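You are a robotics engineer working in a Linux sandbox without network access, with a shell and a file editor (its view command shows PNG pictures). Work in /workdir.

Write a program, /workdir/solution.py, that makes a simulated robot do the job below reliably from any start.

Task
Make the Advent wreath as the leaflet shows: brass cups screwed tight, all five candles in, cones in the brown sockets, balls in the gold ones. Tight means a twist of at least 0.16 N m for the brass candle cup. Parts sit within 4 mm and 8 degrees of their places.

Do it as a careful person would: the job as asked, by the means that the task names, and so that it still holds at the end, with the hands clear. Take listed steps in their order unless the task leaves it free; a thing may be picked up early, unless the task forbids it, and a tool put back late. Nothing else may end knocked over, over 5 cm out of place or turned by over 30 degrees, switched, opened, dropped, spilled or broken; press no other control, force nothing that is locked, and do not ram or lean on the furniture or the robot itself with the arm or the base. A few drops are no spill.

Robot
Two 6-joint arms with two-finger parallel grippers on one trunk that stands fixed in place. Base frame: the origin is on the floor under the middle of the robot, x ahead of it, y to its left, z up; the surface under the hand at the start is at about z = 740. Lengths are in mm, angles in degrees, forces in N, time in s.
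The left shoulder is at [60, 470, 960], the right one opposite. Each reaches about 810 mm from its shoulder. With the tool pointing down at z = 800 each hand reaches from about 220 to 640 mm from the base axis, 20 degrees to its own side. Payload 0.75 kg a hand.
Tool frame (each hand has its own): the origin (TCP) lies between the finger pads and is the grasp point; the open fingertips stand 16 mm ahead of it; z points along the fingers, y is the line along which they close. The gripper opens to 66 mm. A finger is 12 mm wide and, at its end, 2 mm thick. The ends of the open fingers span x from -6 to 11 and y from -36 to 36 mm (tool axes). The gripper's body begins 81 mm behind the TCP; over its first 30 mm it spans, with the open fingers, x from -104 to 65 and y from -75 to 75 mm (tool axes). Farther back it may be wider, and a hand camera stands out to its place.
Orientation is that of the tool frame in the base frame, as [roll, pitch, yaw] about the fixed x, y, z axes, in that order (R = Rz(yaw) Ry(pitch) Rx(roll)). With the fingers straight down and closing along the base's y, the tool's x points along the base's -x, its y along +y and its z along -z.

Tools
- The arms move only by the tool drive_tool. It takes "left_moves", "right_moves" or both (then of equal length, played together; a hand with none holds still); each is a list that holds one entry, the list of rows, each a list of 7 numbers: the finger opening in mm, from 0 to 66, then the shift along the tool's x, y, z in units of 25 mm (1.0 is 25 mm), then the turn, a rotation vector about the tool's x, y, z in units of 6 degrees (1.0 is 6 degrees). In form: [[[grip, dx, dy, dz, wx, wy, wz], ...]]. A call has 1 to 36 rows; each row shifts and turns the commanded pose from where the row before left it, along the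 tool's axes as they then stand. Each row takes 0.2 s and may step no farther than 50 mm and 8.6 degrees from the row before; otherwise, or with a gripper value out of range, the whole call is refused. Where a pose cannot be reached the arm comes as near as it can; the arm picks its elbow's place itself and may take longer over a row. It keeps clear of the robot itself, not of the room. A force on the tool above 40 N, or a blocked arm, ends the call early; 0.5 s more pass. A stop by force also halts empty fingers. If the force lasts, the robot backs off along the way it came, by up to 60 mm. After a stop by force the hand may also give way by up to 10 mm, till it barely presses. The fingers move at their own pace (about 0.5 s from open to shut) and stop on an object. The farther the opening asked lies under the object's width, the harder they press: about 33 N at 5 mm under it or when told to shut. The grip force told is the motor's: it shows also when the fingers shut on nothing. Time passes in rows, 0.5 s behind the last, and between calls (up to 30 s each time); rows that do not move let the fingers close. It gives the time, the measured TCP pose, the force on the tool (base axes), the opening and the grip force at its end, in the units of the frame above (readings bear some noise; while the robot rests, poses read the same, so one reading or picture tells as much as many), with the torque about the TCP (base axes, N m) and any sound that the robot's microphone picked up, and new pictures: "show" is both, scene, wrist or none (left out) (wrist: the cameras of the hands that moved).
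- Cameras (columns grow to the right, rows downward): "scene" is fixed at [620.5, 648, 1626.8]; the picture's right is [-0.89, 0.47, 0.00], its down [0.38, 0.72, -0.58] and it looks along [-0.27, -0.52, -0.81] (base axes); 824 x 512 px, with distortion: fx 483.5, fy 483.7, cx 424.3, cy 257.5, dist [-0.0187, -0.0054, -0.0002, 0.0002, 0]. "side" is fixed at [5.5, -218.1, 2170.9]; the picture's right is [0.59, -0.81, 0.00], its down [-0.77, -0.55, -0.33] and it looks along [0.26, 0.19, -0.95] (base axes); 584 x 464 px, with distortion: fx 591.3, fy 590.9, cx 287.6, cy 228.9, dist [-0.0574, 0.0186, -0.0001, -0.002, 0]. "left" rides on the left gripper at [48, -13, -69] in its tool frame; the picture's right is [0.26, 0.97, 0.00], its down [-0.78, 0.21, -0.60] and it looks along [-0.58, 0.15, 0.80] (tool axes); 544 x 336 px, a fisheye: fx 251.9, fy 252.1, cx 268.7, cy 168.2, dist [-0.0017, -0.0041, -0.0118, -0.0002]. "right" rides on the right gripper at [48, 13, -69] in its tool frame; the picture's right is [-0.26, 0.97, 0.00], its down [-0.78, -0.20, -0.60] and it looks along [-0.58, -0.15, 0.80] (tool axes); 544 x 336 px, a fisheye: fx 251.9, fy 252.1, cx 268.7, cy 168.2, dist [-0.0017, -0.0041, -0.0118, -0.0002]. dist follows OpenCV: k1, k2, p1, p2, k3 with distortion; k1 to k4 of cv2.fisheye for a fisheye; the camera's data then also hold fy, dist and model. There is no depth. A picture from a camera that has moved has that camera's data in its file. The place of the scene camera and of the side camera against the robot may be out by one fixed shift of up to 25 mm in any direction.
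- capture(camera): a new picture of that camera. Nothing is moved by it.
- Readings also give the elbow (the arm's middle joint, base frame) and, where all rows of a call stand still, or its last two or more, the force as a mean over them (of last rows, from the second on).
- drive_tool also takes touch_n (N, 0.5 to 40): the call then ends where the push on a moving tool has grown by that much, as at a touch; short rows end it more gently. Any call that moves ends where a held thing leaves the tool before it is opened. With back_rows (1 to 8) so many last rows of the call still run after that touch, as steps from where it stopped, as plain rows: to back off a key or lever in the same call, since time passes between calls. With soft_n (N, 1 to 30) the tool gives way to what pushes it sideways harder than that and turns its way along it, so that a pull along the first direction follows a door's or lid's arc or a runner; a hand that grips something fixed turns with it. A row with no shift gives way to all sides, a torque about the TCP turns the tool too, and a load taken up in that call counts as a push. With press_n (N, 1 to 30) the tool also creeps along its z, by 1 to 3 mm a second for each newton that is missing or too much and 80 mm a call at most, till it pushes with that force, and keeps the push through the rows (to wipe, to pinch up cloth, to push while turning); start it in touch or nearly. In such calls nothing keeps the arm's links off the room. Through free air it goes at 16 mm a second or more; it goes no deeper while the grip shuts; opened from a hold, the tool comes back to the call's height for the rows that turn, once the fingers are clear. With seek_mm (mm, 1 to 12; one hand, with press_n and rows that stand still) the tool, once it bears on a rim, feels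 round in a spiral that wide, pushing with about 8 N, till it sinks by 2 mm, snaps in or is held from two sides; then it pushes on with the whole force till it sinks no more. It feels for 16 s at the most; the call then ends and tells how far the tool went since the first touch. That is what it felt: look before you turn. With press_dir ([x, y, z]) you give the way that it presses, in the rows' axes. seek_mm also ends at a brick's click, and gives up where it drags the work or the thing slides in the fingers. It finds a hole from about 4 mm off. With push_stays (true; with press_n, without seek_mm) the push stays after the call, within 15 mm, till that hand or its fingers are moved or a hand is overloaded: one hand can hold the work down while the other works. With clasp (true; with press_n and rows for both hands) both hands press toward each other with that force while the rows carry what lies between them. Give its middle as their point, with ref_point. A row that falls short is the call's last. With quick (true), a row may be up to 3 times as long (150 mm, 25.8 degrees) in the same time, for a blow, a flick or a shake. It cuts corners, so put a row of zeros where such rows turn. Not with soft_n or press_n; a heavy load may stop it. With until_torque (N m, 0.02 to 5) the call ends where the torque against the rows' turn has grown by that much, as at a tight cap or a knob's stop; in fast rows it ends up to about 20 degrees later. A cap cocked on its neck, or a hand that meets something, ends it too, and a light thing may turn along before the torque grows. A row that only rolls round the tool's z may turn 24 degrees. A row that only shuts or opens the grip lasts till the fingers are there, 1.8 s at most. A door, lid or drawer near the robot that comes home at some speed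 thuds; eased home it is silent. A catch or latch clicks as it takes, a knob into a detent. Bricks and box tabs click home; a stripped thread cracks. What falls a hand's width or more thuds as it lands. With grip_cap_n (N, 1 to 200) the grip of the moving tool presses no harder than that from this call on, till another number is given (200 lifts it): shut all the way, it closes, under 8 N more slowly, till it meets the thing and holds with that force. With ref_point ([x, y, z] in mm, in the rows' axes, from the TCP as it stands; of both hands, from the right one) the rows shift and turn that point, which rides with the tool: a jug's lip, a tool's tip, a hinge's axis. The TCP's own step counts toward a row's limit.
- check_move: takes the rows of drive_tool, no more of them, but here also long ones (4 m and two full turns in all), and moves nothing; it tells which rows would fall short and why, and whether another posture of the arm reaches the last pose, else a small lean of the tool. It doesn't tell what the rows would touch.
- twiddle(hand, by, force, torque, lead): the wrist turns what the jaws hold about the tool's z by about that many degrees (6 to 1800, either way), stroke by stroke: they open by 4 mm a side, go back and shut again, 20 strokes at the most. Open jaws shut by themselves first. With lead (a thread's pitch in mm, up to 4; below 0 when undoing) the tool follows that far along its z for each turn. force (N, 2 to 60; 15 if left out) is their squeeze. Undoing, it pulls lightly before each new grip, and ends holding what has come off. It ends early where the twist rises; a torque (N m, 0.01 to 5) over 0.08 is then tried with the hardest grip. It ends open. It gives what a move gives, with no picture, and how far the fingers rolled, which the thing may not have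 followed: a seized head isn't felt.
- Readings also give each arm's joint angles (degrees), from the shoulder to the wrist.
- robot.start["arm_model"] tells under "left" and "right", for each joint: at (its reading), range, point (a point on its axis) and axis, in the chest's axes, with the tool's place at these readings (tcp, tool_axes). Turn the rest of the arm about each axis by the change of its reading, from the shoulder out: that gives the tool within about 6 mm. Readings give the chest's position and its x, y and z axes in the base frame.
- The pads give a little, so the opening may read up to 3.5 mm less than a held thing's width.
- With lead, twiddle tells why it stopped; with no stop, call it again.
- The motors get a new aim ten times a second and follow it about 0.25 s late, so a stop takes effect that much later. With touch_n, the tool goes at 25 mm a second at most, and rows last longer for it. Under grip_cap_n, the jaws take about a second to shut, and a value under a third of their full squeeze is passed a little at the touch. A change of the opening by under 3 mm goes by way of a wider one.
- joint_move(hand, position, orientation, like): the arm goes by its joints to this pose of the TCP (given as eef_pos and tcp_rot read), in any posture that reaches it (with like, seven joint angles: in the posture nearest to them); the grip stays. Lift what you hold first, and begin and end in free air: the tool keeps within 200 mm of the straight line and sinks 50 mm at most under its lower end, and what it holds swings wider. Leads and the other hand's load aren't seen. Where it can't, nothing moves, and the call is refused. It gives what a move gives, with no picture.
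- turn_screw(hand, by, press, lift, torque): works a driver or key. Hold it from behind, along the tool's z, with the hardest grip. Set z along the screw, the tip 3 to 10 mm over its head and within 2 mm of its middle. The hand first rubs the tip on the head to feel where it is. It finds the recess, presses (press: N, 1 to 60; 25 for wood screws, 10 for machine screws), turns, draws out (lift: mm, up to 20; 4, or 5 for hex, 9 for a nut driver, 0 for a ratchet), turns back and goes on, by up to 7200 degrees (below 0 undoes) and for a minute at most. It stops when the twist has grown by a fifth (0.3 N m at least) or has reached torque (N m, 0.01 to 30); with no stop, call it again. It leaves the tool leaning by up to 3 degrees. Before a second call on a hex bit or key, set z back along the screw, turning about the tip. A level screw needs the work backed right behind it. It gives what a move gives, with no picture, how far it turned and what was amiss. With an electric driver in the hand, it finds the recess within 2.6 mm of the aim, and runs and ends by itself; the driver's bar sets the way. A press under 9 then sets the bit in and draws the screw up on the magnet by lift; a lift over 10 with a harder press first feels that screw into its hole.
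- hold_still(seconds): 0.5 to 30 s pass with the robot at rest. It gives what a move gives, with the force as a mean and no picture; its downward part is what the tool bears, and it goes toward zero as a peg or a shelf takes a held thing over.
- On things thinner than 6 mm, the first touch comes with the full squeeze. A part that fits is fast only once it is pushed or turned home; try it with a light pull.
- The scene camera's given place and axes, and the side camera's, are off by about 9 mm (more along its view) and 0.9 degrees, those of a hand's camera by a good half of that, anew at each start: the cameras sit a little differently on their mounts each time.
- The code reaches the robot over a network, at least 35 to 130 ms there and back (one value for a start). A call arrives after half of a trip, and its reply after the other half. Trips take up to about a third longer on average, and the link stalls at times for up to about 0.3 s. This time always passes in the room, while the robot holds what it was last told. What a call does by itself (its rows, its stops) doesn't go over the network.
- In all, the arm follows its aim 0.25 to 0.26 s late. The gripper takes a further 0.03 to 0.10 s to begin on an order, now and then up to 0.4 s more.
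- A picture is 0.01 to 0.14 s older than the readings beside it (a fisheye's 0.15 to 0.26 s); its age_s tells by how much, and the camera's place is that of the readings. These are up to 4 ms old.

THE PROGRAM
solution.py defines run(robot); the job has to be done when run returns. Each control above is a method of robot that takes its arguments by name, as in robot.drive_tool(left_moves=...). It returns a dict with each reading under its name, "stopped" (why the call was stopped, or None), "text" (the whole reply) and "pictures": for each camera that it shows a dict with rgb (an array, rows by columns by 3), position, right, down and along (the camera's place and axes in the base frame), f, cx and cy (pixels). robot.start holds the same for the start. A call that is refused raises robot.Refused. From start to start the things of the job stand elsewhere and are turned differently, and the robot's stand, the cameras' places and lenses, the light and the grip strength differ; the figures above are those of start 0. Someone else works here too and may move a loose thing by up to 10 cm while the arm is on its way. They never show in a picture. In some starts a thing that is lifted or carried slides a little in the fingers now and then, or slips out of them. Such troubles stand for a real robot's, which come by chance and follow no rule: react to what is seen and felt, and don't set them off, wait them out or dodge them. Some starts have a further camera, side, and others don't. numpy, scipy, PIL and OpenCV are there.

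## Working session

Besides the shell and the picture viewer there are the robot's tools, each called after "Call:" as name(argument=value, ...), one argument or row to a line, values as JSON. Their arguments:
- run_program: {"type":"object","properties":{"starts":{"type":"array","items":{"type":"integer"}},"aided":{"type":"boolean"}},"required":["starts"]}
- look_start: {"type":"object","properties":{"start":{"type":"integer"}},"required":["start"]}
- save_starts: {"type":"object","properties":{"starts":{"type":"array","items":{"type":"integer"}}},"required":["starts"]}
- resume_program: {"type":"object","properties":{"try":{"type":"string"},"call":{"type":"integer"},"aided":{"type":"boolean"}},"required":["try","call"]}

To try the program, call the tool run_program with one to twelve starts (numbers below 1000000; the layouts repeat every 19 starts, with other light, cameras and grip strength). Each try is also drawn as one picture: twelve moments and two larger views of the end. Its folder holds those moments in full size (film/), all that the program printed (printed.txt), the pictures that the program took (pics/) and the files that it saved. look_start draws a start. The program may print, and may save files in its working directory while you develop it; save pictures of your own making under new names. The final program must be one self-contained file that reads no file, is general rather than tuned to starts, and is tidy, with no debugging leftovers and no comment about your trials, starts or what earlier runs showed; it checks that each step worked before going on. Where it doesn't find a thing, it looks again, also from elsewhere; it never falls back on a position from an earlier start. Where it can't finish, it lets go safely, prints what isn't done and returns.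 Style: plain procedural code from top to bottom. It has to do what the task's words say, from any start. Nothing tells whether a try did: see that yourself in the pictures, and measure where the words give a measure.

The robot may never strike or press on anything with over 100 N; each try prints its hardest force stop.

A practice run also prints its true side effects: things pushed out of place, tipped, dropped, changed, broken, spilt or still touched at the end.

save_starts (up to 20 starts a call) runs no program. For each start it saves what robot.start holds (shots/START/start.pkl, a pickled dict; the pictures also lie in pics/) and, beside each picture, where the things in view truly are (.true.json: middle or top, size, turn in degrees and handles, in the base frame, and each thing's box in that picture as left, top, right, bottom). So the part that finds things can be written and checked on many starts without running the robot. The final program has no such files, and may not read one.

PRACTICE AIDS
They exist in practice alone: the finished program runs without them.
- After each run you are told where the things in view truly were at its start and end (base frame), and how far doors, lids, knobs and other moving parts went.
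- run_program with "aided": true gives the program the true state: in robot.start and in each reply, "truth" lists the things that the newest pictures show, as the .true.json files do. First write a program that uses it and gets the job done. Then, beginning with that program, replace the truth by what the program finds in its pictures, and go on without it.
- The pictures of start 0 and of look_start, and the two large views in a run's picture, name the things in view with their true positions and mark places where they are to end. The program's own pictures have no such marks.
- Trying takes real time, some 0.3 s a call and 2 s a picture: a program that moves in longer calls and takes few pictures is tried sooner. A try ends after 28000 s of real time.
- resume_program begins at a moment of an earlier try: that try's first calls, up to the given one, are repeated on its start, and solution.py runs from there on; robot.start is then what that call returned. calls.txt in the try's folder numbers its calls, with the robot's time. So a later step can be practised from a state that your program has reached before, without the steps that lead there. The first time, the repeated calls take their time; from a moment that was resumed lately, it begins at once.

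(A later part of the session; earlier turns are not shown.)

Call:
run_program(
  starts=[210,212,213,215,217,219,220,223,224,226,214,227],
)

```text
start 210: the program ran to its end; ended at 1306 s after 1007 calls; force stops 0; side effects: none; picture: runs/027_start210/film.png
truly, at the start (base frame, mm): fir wreath ring middle [373.0, -17.0, 759.0], turned -90.0 degrees; red candle middle [514.0, -253.0, 821.0], turned -86.0 degrees; pine cone pick middle [456.0, 272.0, 775.0], turned -110.0 degrees; gold ball pick middle [258.0, 209.0, 774.0], turned -5.0 degrees; red candle middle [517.0, -309.0, 821.0], turned -86.0 degrees; pine cone pick middle [572.0, 394.0, 775.0], turned -78.0 degrees; gold ball pick middle [362.0, 184.0, 773.0], turned 106.0 degrees; red candle middle [521.0, -365.0, 821.0], turned -86.0 degrees; pine cone pick middle [587.0, 319.0, 775.0], turned -31.0 degrees; gold ball pick middle [234.0, 465.0, 774.0], turned 49.0 degrees; red candle middle [524.0, -421.0, 821.0], turned -86.0 degrees; pine cone pick middle [356.0, 427.0, 775.0], turned 16.0 degrees; gold ball pick middle [483.0, 196.0, 774.0], turned -138.0 degrees; white pillar candle middle [389.0, -481.0, 790.0], turned -91.0 degrees; brass candle cup middle [239.0, -235.0, 758.0], turned -5.0 degrees; brass candle cup middle [344.0, -350.0, 758.0], turned -170.0 degrees
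truly, at the end (base frame, mm): fir wreath ring middle [384.0, -13.0, 759.0], turned -88.0 degrees; red candle middle [302.0, -103.0, 850.0], turned -56.0 degrees; pine cone pick middle [265.0, 13.0, 795.0], turned -64.0 degrees; gold ball pick middle [269.0, -47.0, 793.0], turned 55.0 degrees; red candle middle [474.0, -95.0, 850.0], turned -94.0 degrees; pine cone pick middle [358.0, -132.0, 795.0], turned -178.0 degrees; gold ball pick middle [423.0, -130.0, 794.0], turned 126.0 degrees; red candle middle [294.0, 70.0, 850.0], turned -79.0 degrees; pine cone pick middle [504.0, -40.0, 795.0], turned -110.0 degrees; gold ball pick middle [347.0, 102.0, 794.0], turned -94.0 degrees; red candle middle [466.0, 77.0, 850.0], turned -56.0 degrees; pine cone pick middle [411.0, 107.0, 795.0], turned -154.0 degrees; gold ball pick middle [501.0, 24.0, 793.0], turned 164.0 degrees; white pillar candle middle [385.0, -12.0, 801.0], turned -35.0 degrees; brass candle cup middle [294.0, 70.0, 780.0], turned -11.0 degrees; brass candle cup middle [474.0, -95.0, 780.0], turned -139.0 degrees

start 212: the program ran to its end; ended at 1673 s after 1253 calls; force stops 0; side effects: none; picture: runs/027_start212/film.png
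truly, at the start (base frame, mm): fir wreath ring middle [426.0, -67.0, 759.0], turned -91.0 degrees; red candle middle [522.0, -272.0, 821.0], turned -88.0 degrees; pine cone pick middle [656.0, 313.0, 775.0], turned -60.0 degrees; gold ball pick middle [568.0, 160.0, 774.0], turned -44.0 degrees; red candle middle [523.0, -328.0, 821.0], turned -88.0 degrees; pine cone pick middle [464.0, 143.0, 775.0], turned 12.0 degrees; gold ball pick middle [293.0, 160.0, 773.0], turned -133.0 degrees; red candle middle [525.0, -384.0, 821.0], turned -88.0 degrees; pine cone pick middle [296.0, 450.0, 775.0], turned -17.0 degrees; gold ball pick middle [682.0, 238.0, 774.0], turned 5.0 degrees; red candle middle [527.0, -440.0, 821.0], turned -88.0 degrees; pine cone pick middle [578.0, 302.0, 775.0], turned -41.0 degrees; gold ball pick middle [275.0, 385.0, 774.0], turned 180.0 degrees; white pillar candle middle [610.0, -386.0, 790.0], turned 49.0 degrees; brass candle cup middle [347.0, -437.0, 758.0], turned -7.0 degrees; brass candle cup middle [417.0, -362.0, 758.0], turned -137.0 degrees
truly, at the end (base frame, mm): fir wreath ring middle [428.0, -61.0, 759.0], turned -76.0 degrees; red candle middle [366.0, -166.0, 850.0], turned -67.0 degrees; pine cone pick middle [428.0, -185.0, 795.0], turned -51.0 degrees; gold ball pick middle [322.0, -122.0, 793.0], turned -49.0 degrees; red candle middle [323.0, 1.0, 850.0], turned -74.0 degrees; pine cone pick middle [307.0, -60.0, 795.0], turned 15.0 degrees; gold ball pick middle [488.0, -170.0, 793.0], turned 147.0 degrees; red candle middle [533.0, -123.0, 850.0], turned -108.0 degrees; pine cone pick middle [429.0, 61.0, 795.0], turned 30.0 degrees; gold ball pick middle [536.0, -3.0, 794.0], turned -20.0 degrees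; red candle middle [491.0, 44.0, 850.0], turned -60.0 degrees; pine cone pick middle [550.0, -62.0, 795.0], turned -85.0 degrees; gold ball pick middle [369.0, 44.0, 794.0], turned -123.0 degrees; white pillar candle middle [429.0, -61.0, 801.0], turned 103.0 degrees; brass candle cup middle [366.0, -166.0, 780.0], turned 42.0 degrees; brass candle cup middle [323.0, 1.0, 780.0], turned -127.0 degrees

start 213: the program ran to its end; ended at 1460 s after 1076 calls; force stops 0; side effects: none; picture: runs/027_start213/film.png
truly, at the start (base frame, mm): fir wreath ring middle [409.0, -50.0, 759.0], turned -88.0 degrees; red candle middle [516.0, -271.0, 821.0], turned -89.0 degrees; pine cone pick middle [628.0, 382.0, 775.0], turned -143.0 degrees; gold ball pick middle [345.0, 409.0, 774.0], turned -84.0 degrees; red candle middle [517.0, -327.0, 821.0], turned -89.0 degrees; pine cone pick middle [321.0, 180.0, 775.0], turned -87.0 degrees; gold ball pick middle [592.0, 208.0, 773.0], turned -127.0 degrees; red candle middle [518.0, -383.0, 821.0], turned -89.0 degrees; pine cone pick middle [228.0, 353.0, 775.0], turned 110.0 degrees; gold ball pick middle [650.0, 304.0, 774.0], turned -72.0 degrees; red candle middle [519.0, -439.0, 821.0], turned -89.0 degrees; pine cone pick middle [510.0, 168.0, 775.0], turned 1.0 degrees; gold ball pick middle [505.0, 240.0, 779.0], turned -90.0 degrees; white pillar candle middle [397.0, -422.0, 790.0], turned -47.0 degrees; brass candle cup middle [276.0, -478.0, 758.0], turned -30.0 degrees; brass candle cup middle [613.0, -323.0, 758.0], turned 150.0 degrees
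truly, at the end (base frame, mm): fir wreath ring middle [414.0, -49.0, 759.0], turned -80.0 degrees; red candle middle [344.0, -149.0, 850.0], turned -65.0 degrees; pine cone pick middle [536.0, -60.0, 795.0], turned 164.0 degrees; gold ball pick middle [363.0, 60.0, 794.0], turned 161.0 degrees; red candle middle [314.0, 21.0, 850.0], turned -74.0 degrees; pine cone pick middle [405.0, -172.0, 795.0], turned -59.0 degrees; gold ball pick middle [525.0, 2.0, 793.0], turned -175.0 degrees; red candle middle [513.0, -120.0, 850.0], turned -92.0 degrees; pine cone pick middle [425.0, 72.0, 795.0], turned -147.0 degrees; gold ball pick middle [465.0, -160.0, 793.0], turned -98.0 degrees; red candle middle [485.0, 50.0, 850.0], turned -59.0 degrees; pine cone pick middle [293.0, -39.0, 795.0], turned -17.0 degrees; gold ball pick middle [304.0, -101.0, 794.0], turned -161.0 degrees; white pillar candle middle [414.0, -49.0, 801.0], turned -6.0 degrees; brass candle cup middle [484.0, 50.0, 780.0], turned 134.0 degrees; brass candle cup middle [344.0, -149.0, 780.0], turned 164.0 degrees

start 215: the program ran to its end; ended at 1879 s after 1305 calls; force stops 0; side effects: none; picture: runs/027_start215/film.png
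truly, at the start (base frame, mm): fir wreath ring middle [352.0, -9.0, 759.0], turned -89.0 degrees; red candle middle [492.0, -261.0, 821.0], turned -98.0 degrees; pine cone pick middle [257.0, 513.0, 775.0], turned -157.0 degrees; gold ball pick middle [477.0, 511.0, 774.0], turned 92.0 degrees; red candle middle [484.0, -316.0, 821.0], turned -98.0 degrees; pine cone pick middle [344.0, 485.0, 775.0], turned 147.0 degrees; gold ball pick middle [292.0, 230.0, 773.0], turned -171.0 degrees; red candle middle [476.0, -372.0, 821.0], turned -98.0 degrees; pine cone pick middle [444.0, 186.0, 775.0], turned -91.0 degrees; gold ball pick middle [383.0, 194.0, 774.0], turned 31.0 degrees; red candle middle [469.0, -427.0, 821.0], turned -98.0 degrees; pine cone pick middle [597.0, 417.0, 775.0], turned 33.0 degrees; gold ball pick middle [481.0, 288.0, 774.0], turned -8.0 degrees; white pillar candle middle [366.0, -406.0, 790.0], turned -65.0 degrees; brass candle cup middle [393.0, -275.0, 758.0], turned -172.0 degrees; brass candle cup middle [216.0, -405.0, 758.0], turned -160.0 degrees
truly, at the end (base frame, mm): fir wreath ring middle [362.0, 2.0, 759.0], turned -87.0 degrees; red candle middle [492.0, -261.0, 821.0], turned -98.0 degrees; pine cone pick middle [388.0, 122.0, 795.0], turned -169.0 degrees; gold ball pick middle [477.0, 40.0, 793.0], turned 87.0 degrees; red candle middle [281.0, -88.0, 850.0], turned -74.0 degrees; pine cone pick middle [242.0, 27.0, 795.0], turned 125.0 degrees; gold ball pick middle [246.0, -36.0, 793.0], turned -149.0 degrees; red candle middle [452.0, -79.0, 850.0], turned -96.0 degrees; pine cone pick middle [481.0, -21.0, 795.0], turned -13.0 degrees; gold ball pick middle [401.0, -112.0, 794.0], turned 103.0 degrees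; red candle middle [271.0, 83.0, 850.0], turned -64.0 degrees; pine cone pick middle [337.0, -115.0, 795.0], turned 17.0 degrees; gold ball pick middle [325.0, 119.0, 793.0], turned 39.0 degrees; white pillar candle middle [361.0, 2.0, 801.0], turned -20.0 degrees; brass candle cup middle [280.0, -89.0, 780.0], turned -150.0 degrees; brass candle cup middle [453.0, -79.0, 780.0], turned 145.0 degrees
Trouble: a part slipped out of the right hand
Trouble: the fingers did not close well on a cup
Trouble: a cup is not where it was thought to be
Trouble: no loose cup is within reach
Trouble: no loose cup is within reach
Trouble: a cup is not where it was thought to be
Trouble: no loose cup is within reach
Not done: brass cups screwed tight (1 missing)
Not done: red candles in the cups (1 missing)

start 217: the program ran to its end; ended at 1531 s after 1174 calls; force stops 0; side effects: none; picture: runs/027_start217/film.png
truly, at the start (base frame, mm): fir wreath ring middle [377.0, -67.0, 759.0], turned -90.0 degrees; red candle middle [525.0, -271.0, 821.0], turned -90.0 degrees; pine cone pick middle [234.0, 389.0, 775.0], turned 148.0 degrees; gold ball pick middle [624.0, 426.0, 774.0], turned -113.0 degrees; red candle middle [525.0, -327.0, 821.0], turned -90.0 degrees; pine cone pick middle [458.0, 396.0, 775.0], turned -101.0 degrees; gold ball pick middle [534.0, 206.0, 773.0], turned -117.0 degrees; red candle middle [525.0, -383.0, 821.0], turned -90.0 degrees; pine cone pick middle [395.0, 421.0, 775.0], turned 50.0 degrees; gold ball pick middle [642.0, 154.0, 774.0], turned 179.0 degrees; red candle middle [525.0, -439.0, 821.0], turned -90.0 degrees; pine cone pick middle [384.0, 145.0, 775.0], turned 155.0 degrees; gold ball pick middle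 [688.0, 268.0, 774.0], turned -109.0 degrees; white pillar candle middle [251.0, -561.0, 790.0], turned 75.0 degrees; brass candle cup middle [426.0, -454.0, 758.0], turned 15.0 degrees; brass candle cup middle [326.0, -470.0, 758.0], turned -108.0 degrees
truly, at the end (base frame, mm): fir wreath ring middle [384.0, -64.0, 759.0], turned -83.0 degrees; red candle middle [308.0, -161.0, 850.0], turned -66.0 degrees; pine cone pick middle [400.0, 56.0, 795.0], turned -132.0 degrees; gold ball pick middle [430.0, -178.0, 794.0], turned 160.0 degrees; red candle middle [287.0, 10.0, 850.0], turned -73.0 degrees; pine cone pick middle [505.0, -81.0, 795.0], turned 144.0 degrees; gold ball pick middle [271.0, -110.0, 793.0], turned -157.0 degrees; red candle middle [480.0, -139.0, 850.0], turned -95.0 degrees; pine cone pick middle [265.0, -48.0, 795.0], turned 66.0 degrees; gold ball pick middle [340.0, 49.0, 793.0], turned -163.0 degrees; red candle middle [459.0, 33.0, 850.0], turned -103.0 degrees; pine cone pick middle [368.0, -183.0, 795.0], turned 90.0 degrees; gold ball pick middle [498.0, -19.0, 793.0], turned -138.0 degrees; white pillar candle middle [384.0, -63.0, 801.0], turned 150.0 degrees; brass candle cup middle [480.0, -139.0, 780.0], turned 65.0 degrees; brass candle cup middle [458.0, 32.0, 780.0], turned -10.0 degrees
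Trouble: a cup is not where it was thought to be

start 219: the program ran to its end; ended at 1394 s after 1066 calls; force stops 0; side effects: none; picture: runs/027_start219/film.png
truly, at the start (base frame, mm): fir wreath ring middle [355.0, -9.0, 759.0], turned -90.0 degrees; red candle middle [502.0, -232.0, 821.0], turned -79.0 degrees; pine cone pick middle [540.0, 200.0, 775.0], turned -126.0 degrees; gold ball pick middle [243.0, 270.0, 779.0], turned -85.0 degrees; red candle middle [513.0, -287.0, 821.0], turned -79.0 degrees; pine cone pick middle [321.0, 472.0, 775.0], turned -119.0 degrees; gold ball pick middle [272.0, 189.0, 773.0], turned 86.0 degrees; red candle middle [523.0, -342.0, 821.0], turned -79.0 degrees; pine cone pick middle [387.0, 396.0, 775.0], turned -20.0 degrees; gold ball pick middle [453.0, 204.0, 774.0], turned -12.0 degrees; red candle middle [533.0, -397.0, 821.0], turned -79.0 degrees; pine cone pick middle [530.0, 302.0, 775.0], turned -154.0 degrees; gold ball pick middle [513.0, 439.0, 774.0], turned -112.0 degrees; white pillar candle middle [206.0, -407.0, 790.0], turned -9.0 degrees; brass candle cup middle [242.0, -242.0, 758.0], turned -102.0 degrees; brass candle cup middle [308.0, -446.0, 758.0], turned 152.0 degrees
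truly, at the end (base frame, mm): fir wreath ring middle [359.0, -6.0, 759.0], turned -87.0 degrees; red candle middle [278.0, -97.0, 850.0], turned -49.0 degrees; pine cone pick middle [334.0, -125.0, 795.0], turned 153.0 degrees; gold ball pick middle [324.0, 110.0, 794.0], turned 9.0 degrees; red candle middle [450.0, -88.0, 850.0], turned -87.0 degrees; pine cone pick middle [240.0, 19.0, 795.0], turned 70.0 degrees; gold ball pick middle [397.0, -122.0, 793.0], turned 101.0 degrees; red candle middle [268.0, 76.0, 850.0], turned -70.0 degrees; pine cone pick middle [384.0, 112.0, 795.0], turned -117.0 degrees; gold ball pick middle [475.0, 32.0, 793.0], turned -71.0 degrees; red candle middle [441.0, 85.0, 850.0], turned -49.0 degrees; pine cone pick middle [478.0, -31.0, 795.0], turned 130.0 degrees; gold ball pick middle [243.0, -44.0, 793.0], turned 123.0 degrees; white pillar candle middle [359.0, -5.0, 801.0], turned 55.0 degrees; brass candle cup middle [441.0, 85.0, 780.0], turned -117.0 degrees; brass candle cup middle [450.0, -87.0, 780.0], turned -175.0 degrees
Trouble: the fingers did not close well on a cup

start 220: the program ran to its end; ended at 1309 s after 1028 calls; force stops 0; side effects: none; picture: runs/027_start220/film.png
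truly, at the start (base frame, mm): fir wreath ring middle [364.0, -113.0, 759.0], turned -88.0 degrees; red candle middle [472.0, -328.0, 821.0], turned -89.0 degrees; pine cone pick middle [200.0, 88.0, 775.0], turned -107.0 degrees; gold ball pick middle [352.0, 100.0, 774.0], turned -136.0 degrees; red candle middle [473.0, -384.0, 821.0], turned -89.0 degrees; pine cone pick middle [340.0, 371.0, 775.0], turned 152.0 degrees; gold ball pick middle [578.0, 292.0, 773.0], turned -11.0 degrees; red candle middle [474.0, -440.0, 821.0], turned -89.0 degrees; pine cone pick middle [372.0, 300.0, 775.0], turned 102.0 degrees; gold ball pick middle [502.0, 325.0, 774.0], turned -88.0 degrees; red candle middle [476.0, -496.0, 821.0], turned -89.0 degrees; pine cone pick middle [451.0, 261.0, 781.0], turned -89.0 degrees; gold ball pick middle [553.0, 174.0, 774.0], turned -24.0 degrees; white pillar candle middle [371.0, -494.0, 790.0], turned -132.0 degrees; brass candle cup middle [592.0, -481.0, 758.0], turned 70.0 degrees; brass candle cup middle [291.0, -359.0, 758.0], turned -87.0 degrees
truly, at the end (base frame, mm): fir wreath ring middle [363.0, -104.0, 759.0], turned -85.0 degrees; red candle middle [284.0, -197.0, 850.0], turned -57.0 degrees; pine cone pick middle [343.0, -224.0, 795.0], turned -177.0 degrees; gold ball pick middle [405.0, -219.0, 793.0], turned -119.0 degrees; red candle middle [456.0, -183.0, 850.0], turned -95.0 degrees; pine cone pick middle [483.0, -126.0, 795.0], turned 172.0 degrees; gold ball pick middle [249.0, -147.0, 793.0], turned -80.0 degrees; red candle middle [270.0, -25.0, 850.0], turned -73.0 degrees; pine cone pick middle [243.0, -82.0, 795.0], turned 101.0 degrees; gold ball pick middle [321.0, 11.0, 793.0], turned -86.0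 degrees; red candle middle [442.0, -11.0, 850.0], turned -65.0 degrees; pine cone pick middle [386.0, 17.0, 795.0], turned -143.0 degrees; gold ball pick middle [478.0, -63.0, 793.0], turned 1.0 degrees; white pillar candle middle [363.0, -103.0, 801.0], turned -78.0 degrees; brass candle cup middle [270.0, -25.0, 780.0], turned 139.0 degrees; brass candle cup middle [456.0, -183.0, 780.0], turned -90.0 degrees

start 223: the program ran to its end; ended at 1663 s after 1298 calls; force stops 0; side effects: none; picture: runs/027_start223/film.png
truly, at the start (base frame, mm): fir wreath ring middle [415.0, -55.0, 759.0], turned -90.0 degrees; red candle middle [503.0, -293.0, 821.0], turned -90.0 degrees; pine cone pick middle [395.0, 379.0, 775.0], turned -6.0 degrees; gold ball pick middle [287.0, 239.0, 779.0], turned -76.0 degrees; red candle middle [503.0, -349.0, 821.0], turned -90.0 degrees; pine cone pick middle [431.0, 163.0, 775.0], turned 34.0 degrees; gold ball pick middle [568.0, 265.0, 773.0], turned 166.0 degrees; red candle middle [503.0, -405.0, 821.0], turned -90.0 degrees; pine cone pick middle [592.0, 343.0, 775.0], turned 16.0 degrees; gold ball pick middle [491.0, 162.0, 774.0], turned 86.0 degrees; red candle middle [503.0, -461.0, 821.0], turned -90.0 degrees; pine cone pick middle [277.0, 157.0, 775.0], turned -146.0 degrees; gold ball pick middle [297.0, 359.0, 774.0], turned 62.0 degrees; white pillar candle middle [417.0, -403.0, 790.0], turned -48.0 degrees; brass candle cup middle [319.0, -545.0, 758.0], turned 81.0 degrees; brass candle cup middle [430.0, -266.0, 758.0], turned -24.0 degrees
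truly, at the end (base frame, mm): fir wreath ring middle [420.0, -50.0, 759.0], turned -78.0 degrees; red candle middle [352.0, -152.0, 850.0], turned -66.0 degrees; pine cone pick middle [426.0, 72.0, 795.0], turned 66.0 degrees; gold ball pick middle [309.0, -103.0, 794.0], turned -168.0 degrees; red candle middle [318.0, 17.0, 850.0], turned -74.0 degrees; pine cone pick middle [297.0, -44.0, 795.0], turned -37.0 degrees; gold ball pick middle [476.0, -158.0, 794.0], turned 164.0 degrees; red candle middle [521.0, -117.0, 850.0], turned -106.0 degrees; pine cone pick middle [542.0, -57.0, 795.0], turned -10.0 degrees; gold ball pick middle [529.0, 4.0, 793.0], turned 34.0 degrees; red candle middle [486.0, 52.0, 850.0], turned -11.0 degrees; pine cone pick middle [413.0, -172.0, 795.0], turned -148.0 degrees; gold ball pick middle [365.0, 59.0, 793.0], turned -66.0 degrees; white pillar candle middle [420.0, -49.0, 801.0], turned -10.0 degrees; brass candle cup middle [487.0, 52.0, 780.0], turned -172.0 degrees; brass candle cup middle [353.0, -152.0, 780.0], turned 0.0 degrees
Trouble: the left hand cannot reach [494.  44. 918.]
Trouble: the left hand cannot reach [493.  45. 915.]

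start 224: the program ran to its end; ended at 1255 s after 962 calls; force stops 0; side effects: none; picture: runs/027_start224/film.png
truly, at the start (base frame, mm): fir wreath ring middle [375.0, -46.0, 759.0], turned -93.0 degrees; red candle middle [517.0, -302.0, 821.0], turned -90.0 degrees; pine cone pick middle [255.0, 403.0, 775.0], turned -84.0 degrees; gold ball pick middle [596.0, 193.0, 774.0], turned 98.0 degrees; red candle middle [518.0, -358.0, 821.0], turned -90.0 degrees; pine cone pick middle [529.0, 360.0, 775.0], turned 164.0 degrees; gold ball pick middle [501.0, 435.0, 773.0], turned 97.0 degrees; red candle middle [518.0, -414.0, 821.0], turned -90.0 degrees; pine cone pick middle [284.0, 175.0, 775.0], turned 45.0 degrees; gold ball pick middle [488.0, 164.0, 774.0], turned 31.0 degrees; red candle middle [518.0, -470.0, 821.0], turned -90.0 degrees; pine cone pick middle [378.0, 157.0, 775.0], turned -23.0 degrees; gold ball pick middle [537.0, 274.0, 774.0], turned -122.0 degrees; white pillar candle middle [347.0, -395.0, 790.0], turned -172.0 degrees; brass candle cup middle [397.0, -263.0, 758.0], turned -101.0 degrees; brass candle cup middle [617.0, -392.0, 758.0], turned 15.0 degrees
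truly, at the end (base frame, mm): fir wreath ring middle [381.0, -42.0, 759.0], turned -90.0 degrees; red candle middle [467.0, 44.0, 850.0], turned -29.0 degrees; pine cone pick middle [263.0, -12.0, 795.0], turned -58.0 degrees; gold ball pick middle [413.0, -158.0, 793.0], turned 111.0 degrees; red candle middle [295.0, -129.0, 850.0], turned -48.0 degrees; pine cone pick middle [412.0, 77.0, 795.0], turned 56.0 degrees; gold ball pick middle [265.0, -73.0, 793.0], turned 80.0 degrees; red candle middle [468.0, -129.0, 850.0], turned -86.0 degrees; pine cone pick middle [499.0, -73.0, 795.0], turned 62.0 degrees; gold ball pick middle [500.0, -9.0, 793.0], turned 66.0 degrees; red candle middle [294.0, 43.0, 850.0], turned -69.0 degrees; pine cone pick middle [352.0, -160.0, 795.0], turned 32.0 degrees; gold ball pick middle [349.0, 75.0, 793.0], turned -138.0 degrees; white pillar candle middle [380.0, -43.0, 801.0], turned -135.0 degrees; brass candle cup middle [295.0, 43.0, 780.0], turned -72.0 degrees; brass candle cup middle [295.0, -129.0, 780.0], turned 73.0 degrees

start 226: the program ran to its end; ended at 1459 s after 1108 calls; force stops 0; side effects: none; picture: runs/027_start226/film.png
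truly, at the start (base frame, mm): fir wreath ring middle [439.0, -51.0, 759.0], turned -91.0 degrees; red candle middle [525.0, -271.0, 821.0], turned -90.0 degrees; pine cone pick middle [484.0, 210.0, 775.0], turned -121.0 degrees; gold ball pick middle [224.0, 193.0, 774.0], turned 97.0 degrees; red candle middle [525.0, -327.0, 821.0], turned -90.0 degrees; pine cone pick middle [402.0, 173.0, 775.0], turned -23.0 degrees; gold ball pick middle [662.0, 300.0, 773.0], turned 78.0 degrees; red candle middle [525.0, -383.0, 821.0], turned -90.0 degrees; pine cone pick middle [580.0, 168.0, 775.0], turned 95.0 degrees; gold ball pick middle [396.0, 409.0, 774.0], turned 47.0 degrees; red candle middle [525.0, -439.0, 821.0], turned -90.0 degrees; pine cone pick middle [330.0, 451.0, 775.0], turned 107.0 degrees; gold ball pick middle [586.0, 246.0, 774.0], turned -122.0 degrees; white pillar candle middle [402.0, -498.0, 790.0], turned -7.0 degrees; brass candle cup middle [355.0, -272.0, 758.0], turned 70.0 degrees; brass candle cup middle [281.0, -308.0, 758.0], turned -143.0 degrees
truly, at the end (base frame, mm): fir wreath ring middle [450.0, -43.0, 759.0], turned -80.0 degrees; red candle middle [380.0, -144.0, 850.0], turned -69.0 degrees; pine cone pick middle [461.0, 77.0, 795.0], turned 106.0 degrees; gold ball pick middle [398.0, 67.0, 793.0], turned -164.0 degrees; red candle middle [349.0, 26.0, 850.0], turned -77.0 degrees; pine cone pick middle [570.0, -55.0, 795.0], turned -71.0 degrees; gold ball pick middle [500.0, -152.0, 794.0], turned 21.0 degrees; red candle middle [550.0, -113.0, 850.0], turned -80.0 degrees; pine cone pick middle [440.0, -167.0, 795.0], turned 107.0 degrees; gold ball pick middle [339.0, -97.0, 794.0], turned -66.0 degrees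; red candle middle [519.0, 57.0, 850.0], turned -64.0 degrees; pine cone pick middle [326.0, -33.0, 795.0], turned -15.0 degrees; gold ball pick middle [560.0, 9.0, 793.0], turned 175.0 degrees; white pillar candle middle [450.0, -43.0, 801.0], turned 16.0 degrees; brass candle cup middle [380.0, -144.0, 780.0], turned 48.0 degrees; brass candle cup middle [519.0, 57.0, 780.0], turned 129.0 degrees

start 214: the program ran to its end; ended at 2021 s after 1474 calls; force stops 0; side effects: none; picture: runs/027_start214/film.png
truly, at the start (base frame, mm): fir wreath ring middle [408.0, -99.0, 759.0], turned -93.0 degrees; red candle middle [523.0, -326.0, 821.0], turned -90.0 degrees; pine cone pick middle [522.0, 344.0, 775.0], turned -93.0 degrees; gold ball pick middle [453.0, 329.0, 774.0], turned -2.0 degrees; red candle middle [524.0, -382.0, 821.0], turned -90.0 degrees; pine cone pick middle [380.0, 110.0, 775.0], turned -4.0 degrees; gold ball pick middle [317.0, 132.0, 753.0], turned 64.0 degrees; red candle middle [524.0, -438.0, 821.0], turned -90.0 degrees; pine cone pick middle [339.0, 391.0, 775.0], turned 122.0 degrees; gold ball pick middle [602.0, 151.0, 774.0], turned 135.0 degrees; red candle middle [524.0, -494.0, 821.0], turned -90.0 degrees; pine cone pick middle [328.0, 330.0, 775.0], turned 87.0 degrees; gold ball pick middle [612.0, 260.0, 774.0], turned 6.0 degrees; white pillar candle middle [288.0, -610.0, 790.0], turned 62.0 degrees; brass candle cup middle [314.0, -317.0, 758.0], turned 107.0 degrees; brass candle cup middle [398.0, -604.0, 758.0], turned -92.0 degrees
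truly, at the end (base frame, mm): fir wreath ring middle [410.0, -96.0, 759.0], turned -77.0 degrees; red candle middle [346.0, -200.0, 850.0], turned -65.0 degrees; pine cone pick middle [532.0, -99.0, 795.0], turned 170.0 degrees; gold ball pick middle [353.0, 10.0, 794.0], turned -101.0 degrees; red candle middle [307.0, -32.0, 850.0], turned -73.0 degrees; pine cone pick middle [408.0, -220.0, 795.0], turned 5.0 degrees; gold ball pick middle [468.0, -202.0, 793.0], turned 176.0 degrees; red candle middle [514.0, -161.0, 850.0], turned -106.0 degrees; pine cone pick middle [415.0, 24.0, 795.0], turned -5.0 degrees; gold ball pick middle [518.0, -38.0, 793.0], turned 43.0 degrees; red candle middle [474.0, 8.0, 850.0], turned -67.0 degrees; pine cone pick middle [288.0, -92.0, 795.0], turned -53.0 degrees; gold ball pick middle [303.0, -155.0, 793.0], turned -87.0 degrees; white pillar candle middle [410.0, -97.0, 801.0], turned 143.0 degrees; brass candle cup middle [474.0, 7.0, 780.0], turned -173.0 degrees; brass candle cup middle [306.0, -32.0, 780.0], turned 7.0 degrees
Trouble: a cup is not where it was thought to be
Trouble: a part slipped out of the right hand
Trouble: no loose pillar is within reach

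start 227: the program ran to its end; ended at 1524 s after 1150 calls; force stops 0; side effects: none; picture: runs/027_start227/film.png
truly, at the start (base frame, mm): fir wreath ring middle [417.0, -66.0, 759.0], turned -92.0 degrees; red candle middle [525.0, -286.0, 821.0], turned -93.0 degrees; pine cone pick middle [292.0, 159.0, 775.0], turned -174.0 degrees; gold ball pick middle [421.0, 166.0, 774.0], turned -22.0 degrees; red candle middle [522.0, -342.0, 821.0], turned -93.0 degrees; pine cone pick middle [547.0, 409.0, 775.0], turned -99.0 degrees; gold ball pick middle [269.0, 418.0, 773.0], turned 81.0 degrees; red candle middle [519.0, -398.0, 821.0], turned -93.0 degrees; pine cone pick middle [486.0, 423.0, 775.0], turned -19.0 degrees; gold ball pick middle [613.0, 357.0, 774.0], turned -59.0 degrees; red candle middle [515.0, -454.0, 821.0], turned -93.0 degrees; pine cone pick middle [648.0, 231.0, 775.0], turned -62.0 degrees; gold ball pick middle [494.0, 173.0, 774.0], turned 93.0 degrees; white pillar candle middle [439.0, -413.0, 790.0], turned 99.0 degrees; brass candle cup middle [399.0, -496.0, 758.0], turned -72.0 degrees; brass candle cup middle [429.0, -273.0, 758.0], turned 81.0 degrees
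truly, at the end (base frame, mm): fir wreath ring middle [422.0, -61.0, 759.0], turned -77.0 degrees; red candle middle [358.0, -165.0, 850.0], turned -70.0 degrees; pine cone pick middle [420.0, -183.0, 795.0], turned -152.0 degrees; gold ball pick middle [315.0, -119.0, 793.0], turned -94.0 degrees; red candle middle [319.0, 2.0, 850.0], turned -77.0 degrees; pine cone pick middle [426.0, 61.0, 795.0], turned -170.0 degrees; gold ball pick middle [365.0, 46.0, 793.0], turned -33.0 degrees; red candle middle [527.0, -125.0, 850.0], turned -95.0 degrees; pine cone pick middle [300.0, -57.0, 795.0], turned -138.0 degrees; gold ball pick middle [480.0, -169.0, 793.0], turned -160.0 degrees; red candle middle [487.0, 43.0, 850.0], turned -63.0 degrees; pine cone pick middle [545.0, -66.0, 795.0], turned -171.0 degrees; gold ball pick middle [530.0, -4.0, 793.0], turned 38.0 degrees; white pillar candle middle [423.0, -60.0, 801.0], turned 139.0 degrees; brass candle cup middle [358.0, -165.0, 780.0], turned -70.0 degrees; brass candle cup middle [526.0, -125.0, 780.0], turned 121.0 degrees
Trouble: no loose cup is within reach
```

```bash
cd /workdir/runs/027_start215; ls; ls pics | wc -l; ls pics | sed -n 1,6p; head -3 calls.txt | cut -c1-200; grep -n -i 'left the\|stopped' calls.txt | head -20 | cut -c1-200
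```

```text
calls.txt
film
film.png
pics
printed.txt
solution.py
582
000_left.json
000_left.png
000_right.json
000_right.png
000_scene.json
000_scene.png
1 0.9 s joint_move
2 1.7 s joint_move
3 4.2 s drive_tool
```

View /workdir/runs/027_start215/film.png

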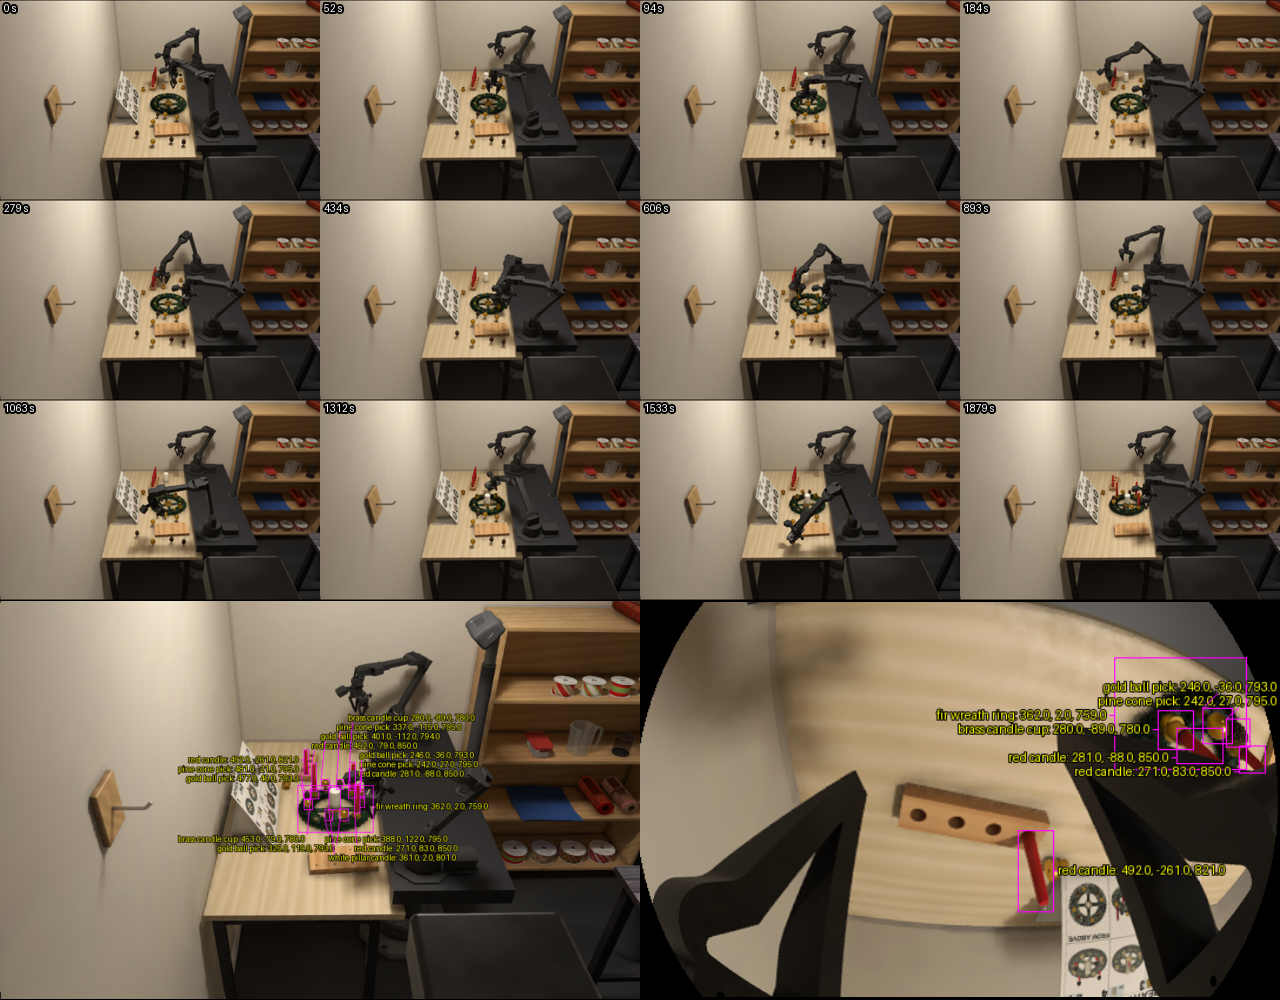

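```bash
cd /workdir; ls; ls dev; wc -l solution.py dev/p*.py; cmp solution.py dev/solution_final.py && echo same; ls runs | tail -15
```

```text
dev
dev_bak_0230
mont.py
pics
runs
shots
solution.py
start0
tr.py
v
__pycache__
b1.py
b2.py
b3.py
b4.py
b5.py
ba0.py
build.py
c1.py
c2.py
c3.py
c4.py
cam.py
core.py
cs.py
cs2.py
cs3.py
cs4.py
drops.txt
dv.py
e1.py
e10.py
e11.py
e12.py
e13.py
e14.py
e15.py
e16.py
e17.py
e18.py
e19.py
e2.py
e3.py
e4.py
e5.py
e6.py
e7.py
e8.py
e9.py
ed.py
ex.py
f1.py
final.py
fit0.py
g1.py
g2.py
g3.py
g4.py
g5.py
g6.py
g7.py
hs.py
k1.py
k10.py
k11.py
k12.py
k2.py
k3.py
k4.py
k5.py
k6.py
k7.py
k8.py
k9.py
kin.py
l1.py
l2.py
l3.py
lg
lg2
m1.py
m2.py
m3.py
m4.py
m5.py
mont.py
mp.py
p1_base.py
p2_motion.py
p3_vision.py
p4_ring.py
p5_things.py
p6_plan.py
p7_skills.py
p8_run.py
p9_debug.py
pl.py
s1.py
show.py
sm
solution_final.py
spoil.txt
st1.py
st2.py
steps.txt
sum.py
t1.py
t2.py
t3.py
topple.txt
tries
x1.py
x2.py
x3.py
x4.py
xlib.py
zz.py
  2121 solution.py
   118 dev/p1_base.py
   191 dev/p2_motion.py
   229 dev/p3_vision.py
   200 dev/p4_ring.py
   465 dev/p5_things.py
   308 dev/p6_plan.py
   511 dev/p7_skills.py
   138 dev/p8_run.py
   103 dev/p9_debug.py
    11 dev/pl.py
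  4395 total
same
026_start187
026_start189
026_start202
027_start210
027_start212
027_start213
027_start214
027_start215
027_start217
027_start219
027_start220
027_start223
027_start224
027_start226
027_start227
```

```bash
cd /workdir/runs/027_start215; ls; cat printed.txt; wc -l calls.txt; ls pics | wc -l; ls film
```

```text
calls.txt
film
film.png
pics
printed.txt
solution.py
Trouble: a part slipped out of the right hand
Trouble: the fingers did not close well on a cup
Trouble: a cup is not where it was thought to be
Trouble: no loose cup is within reach
Trouble: no loose cup is within reach
Trouble: a cup is not where it was thought to be
Trouble: no loose cup is within reach
Not done: brass cups screwed tight (1 missing)
Not done: red candles in the cups (1 missing)
1305 calls.txt
582
00_0s.png
01_52s.png
02_94s.png
03_184s.png
04_279s.png
05_434s.png
06_606s.png
07_893s.png
08_1063s.png
09_1312s.png
10_1533s.png
11_1879s.png
```

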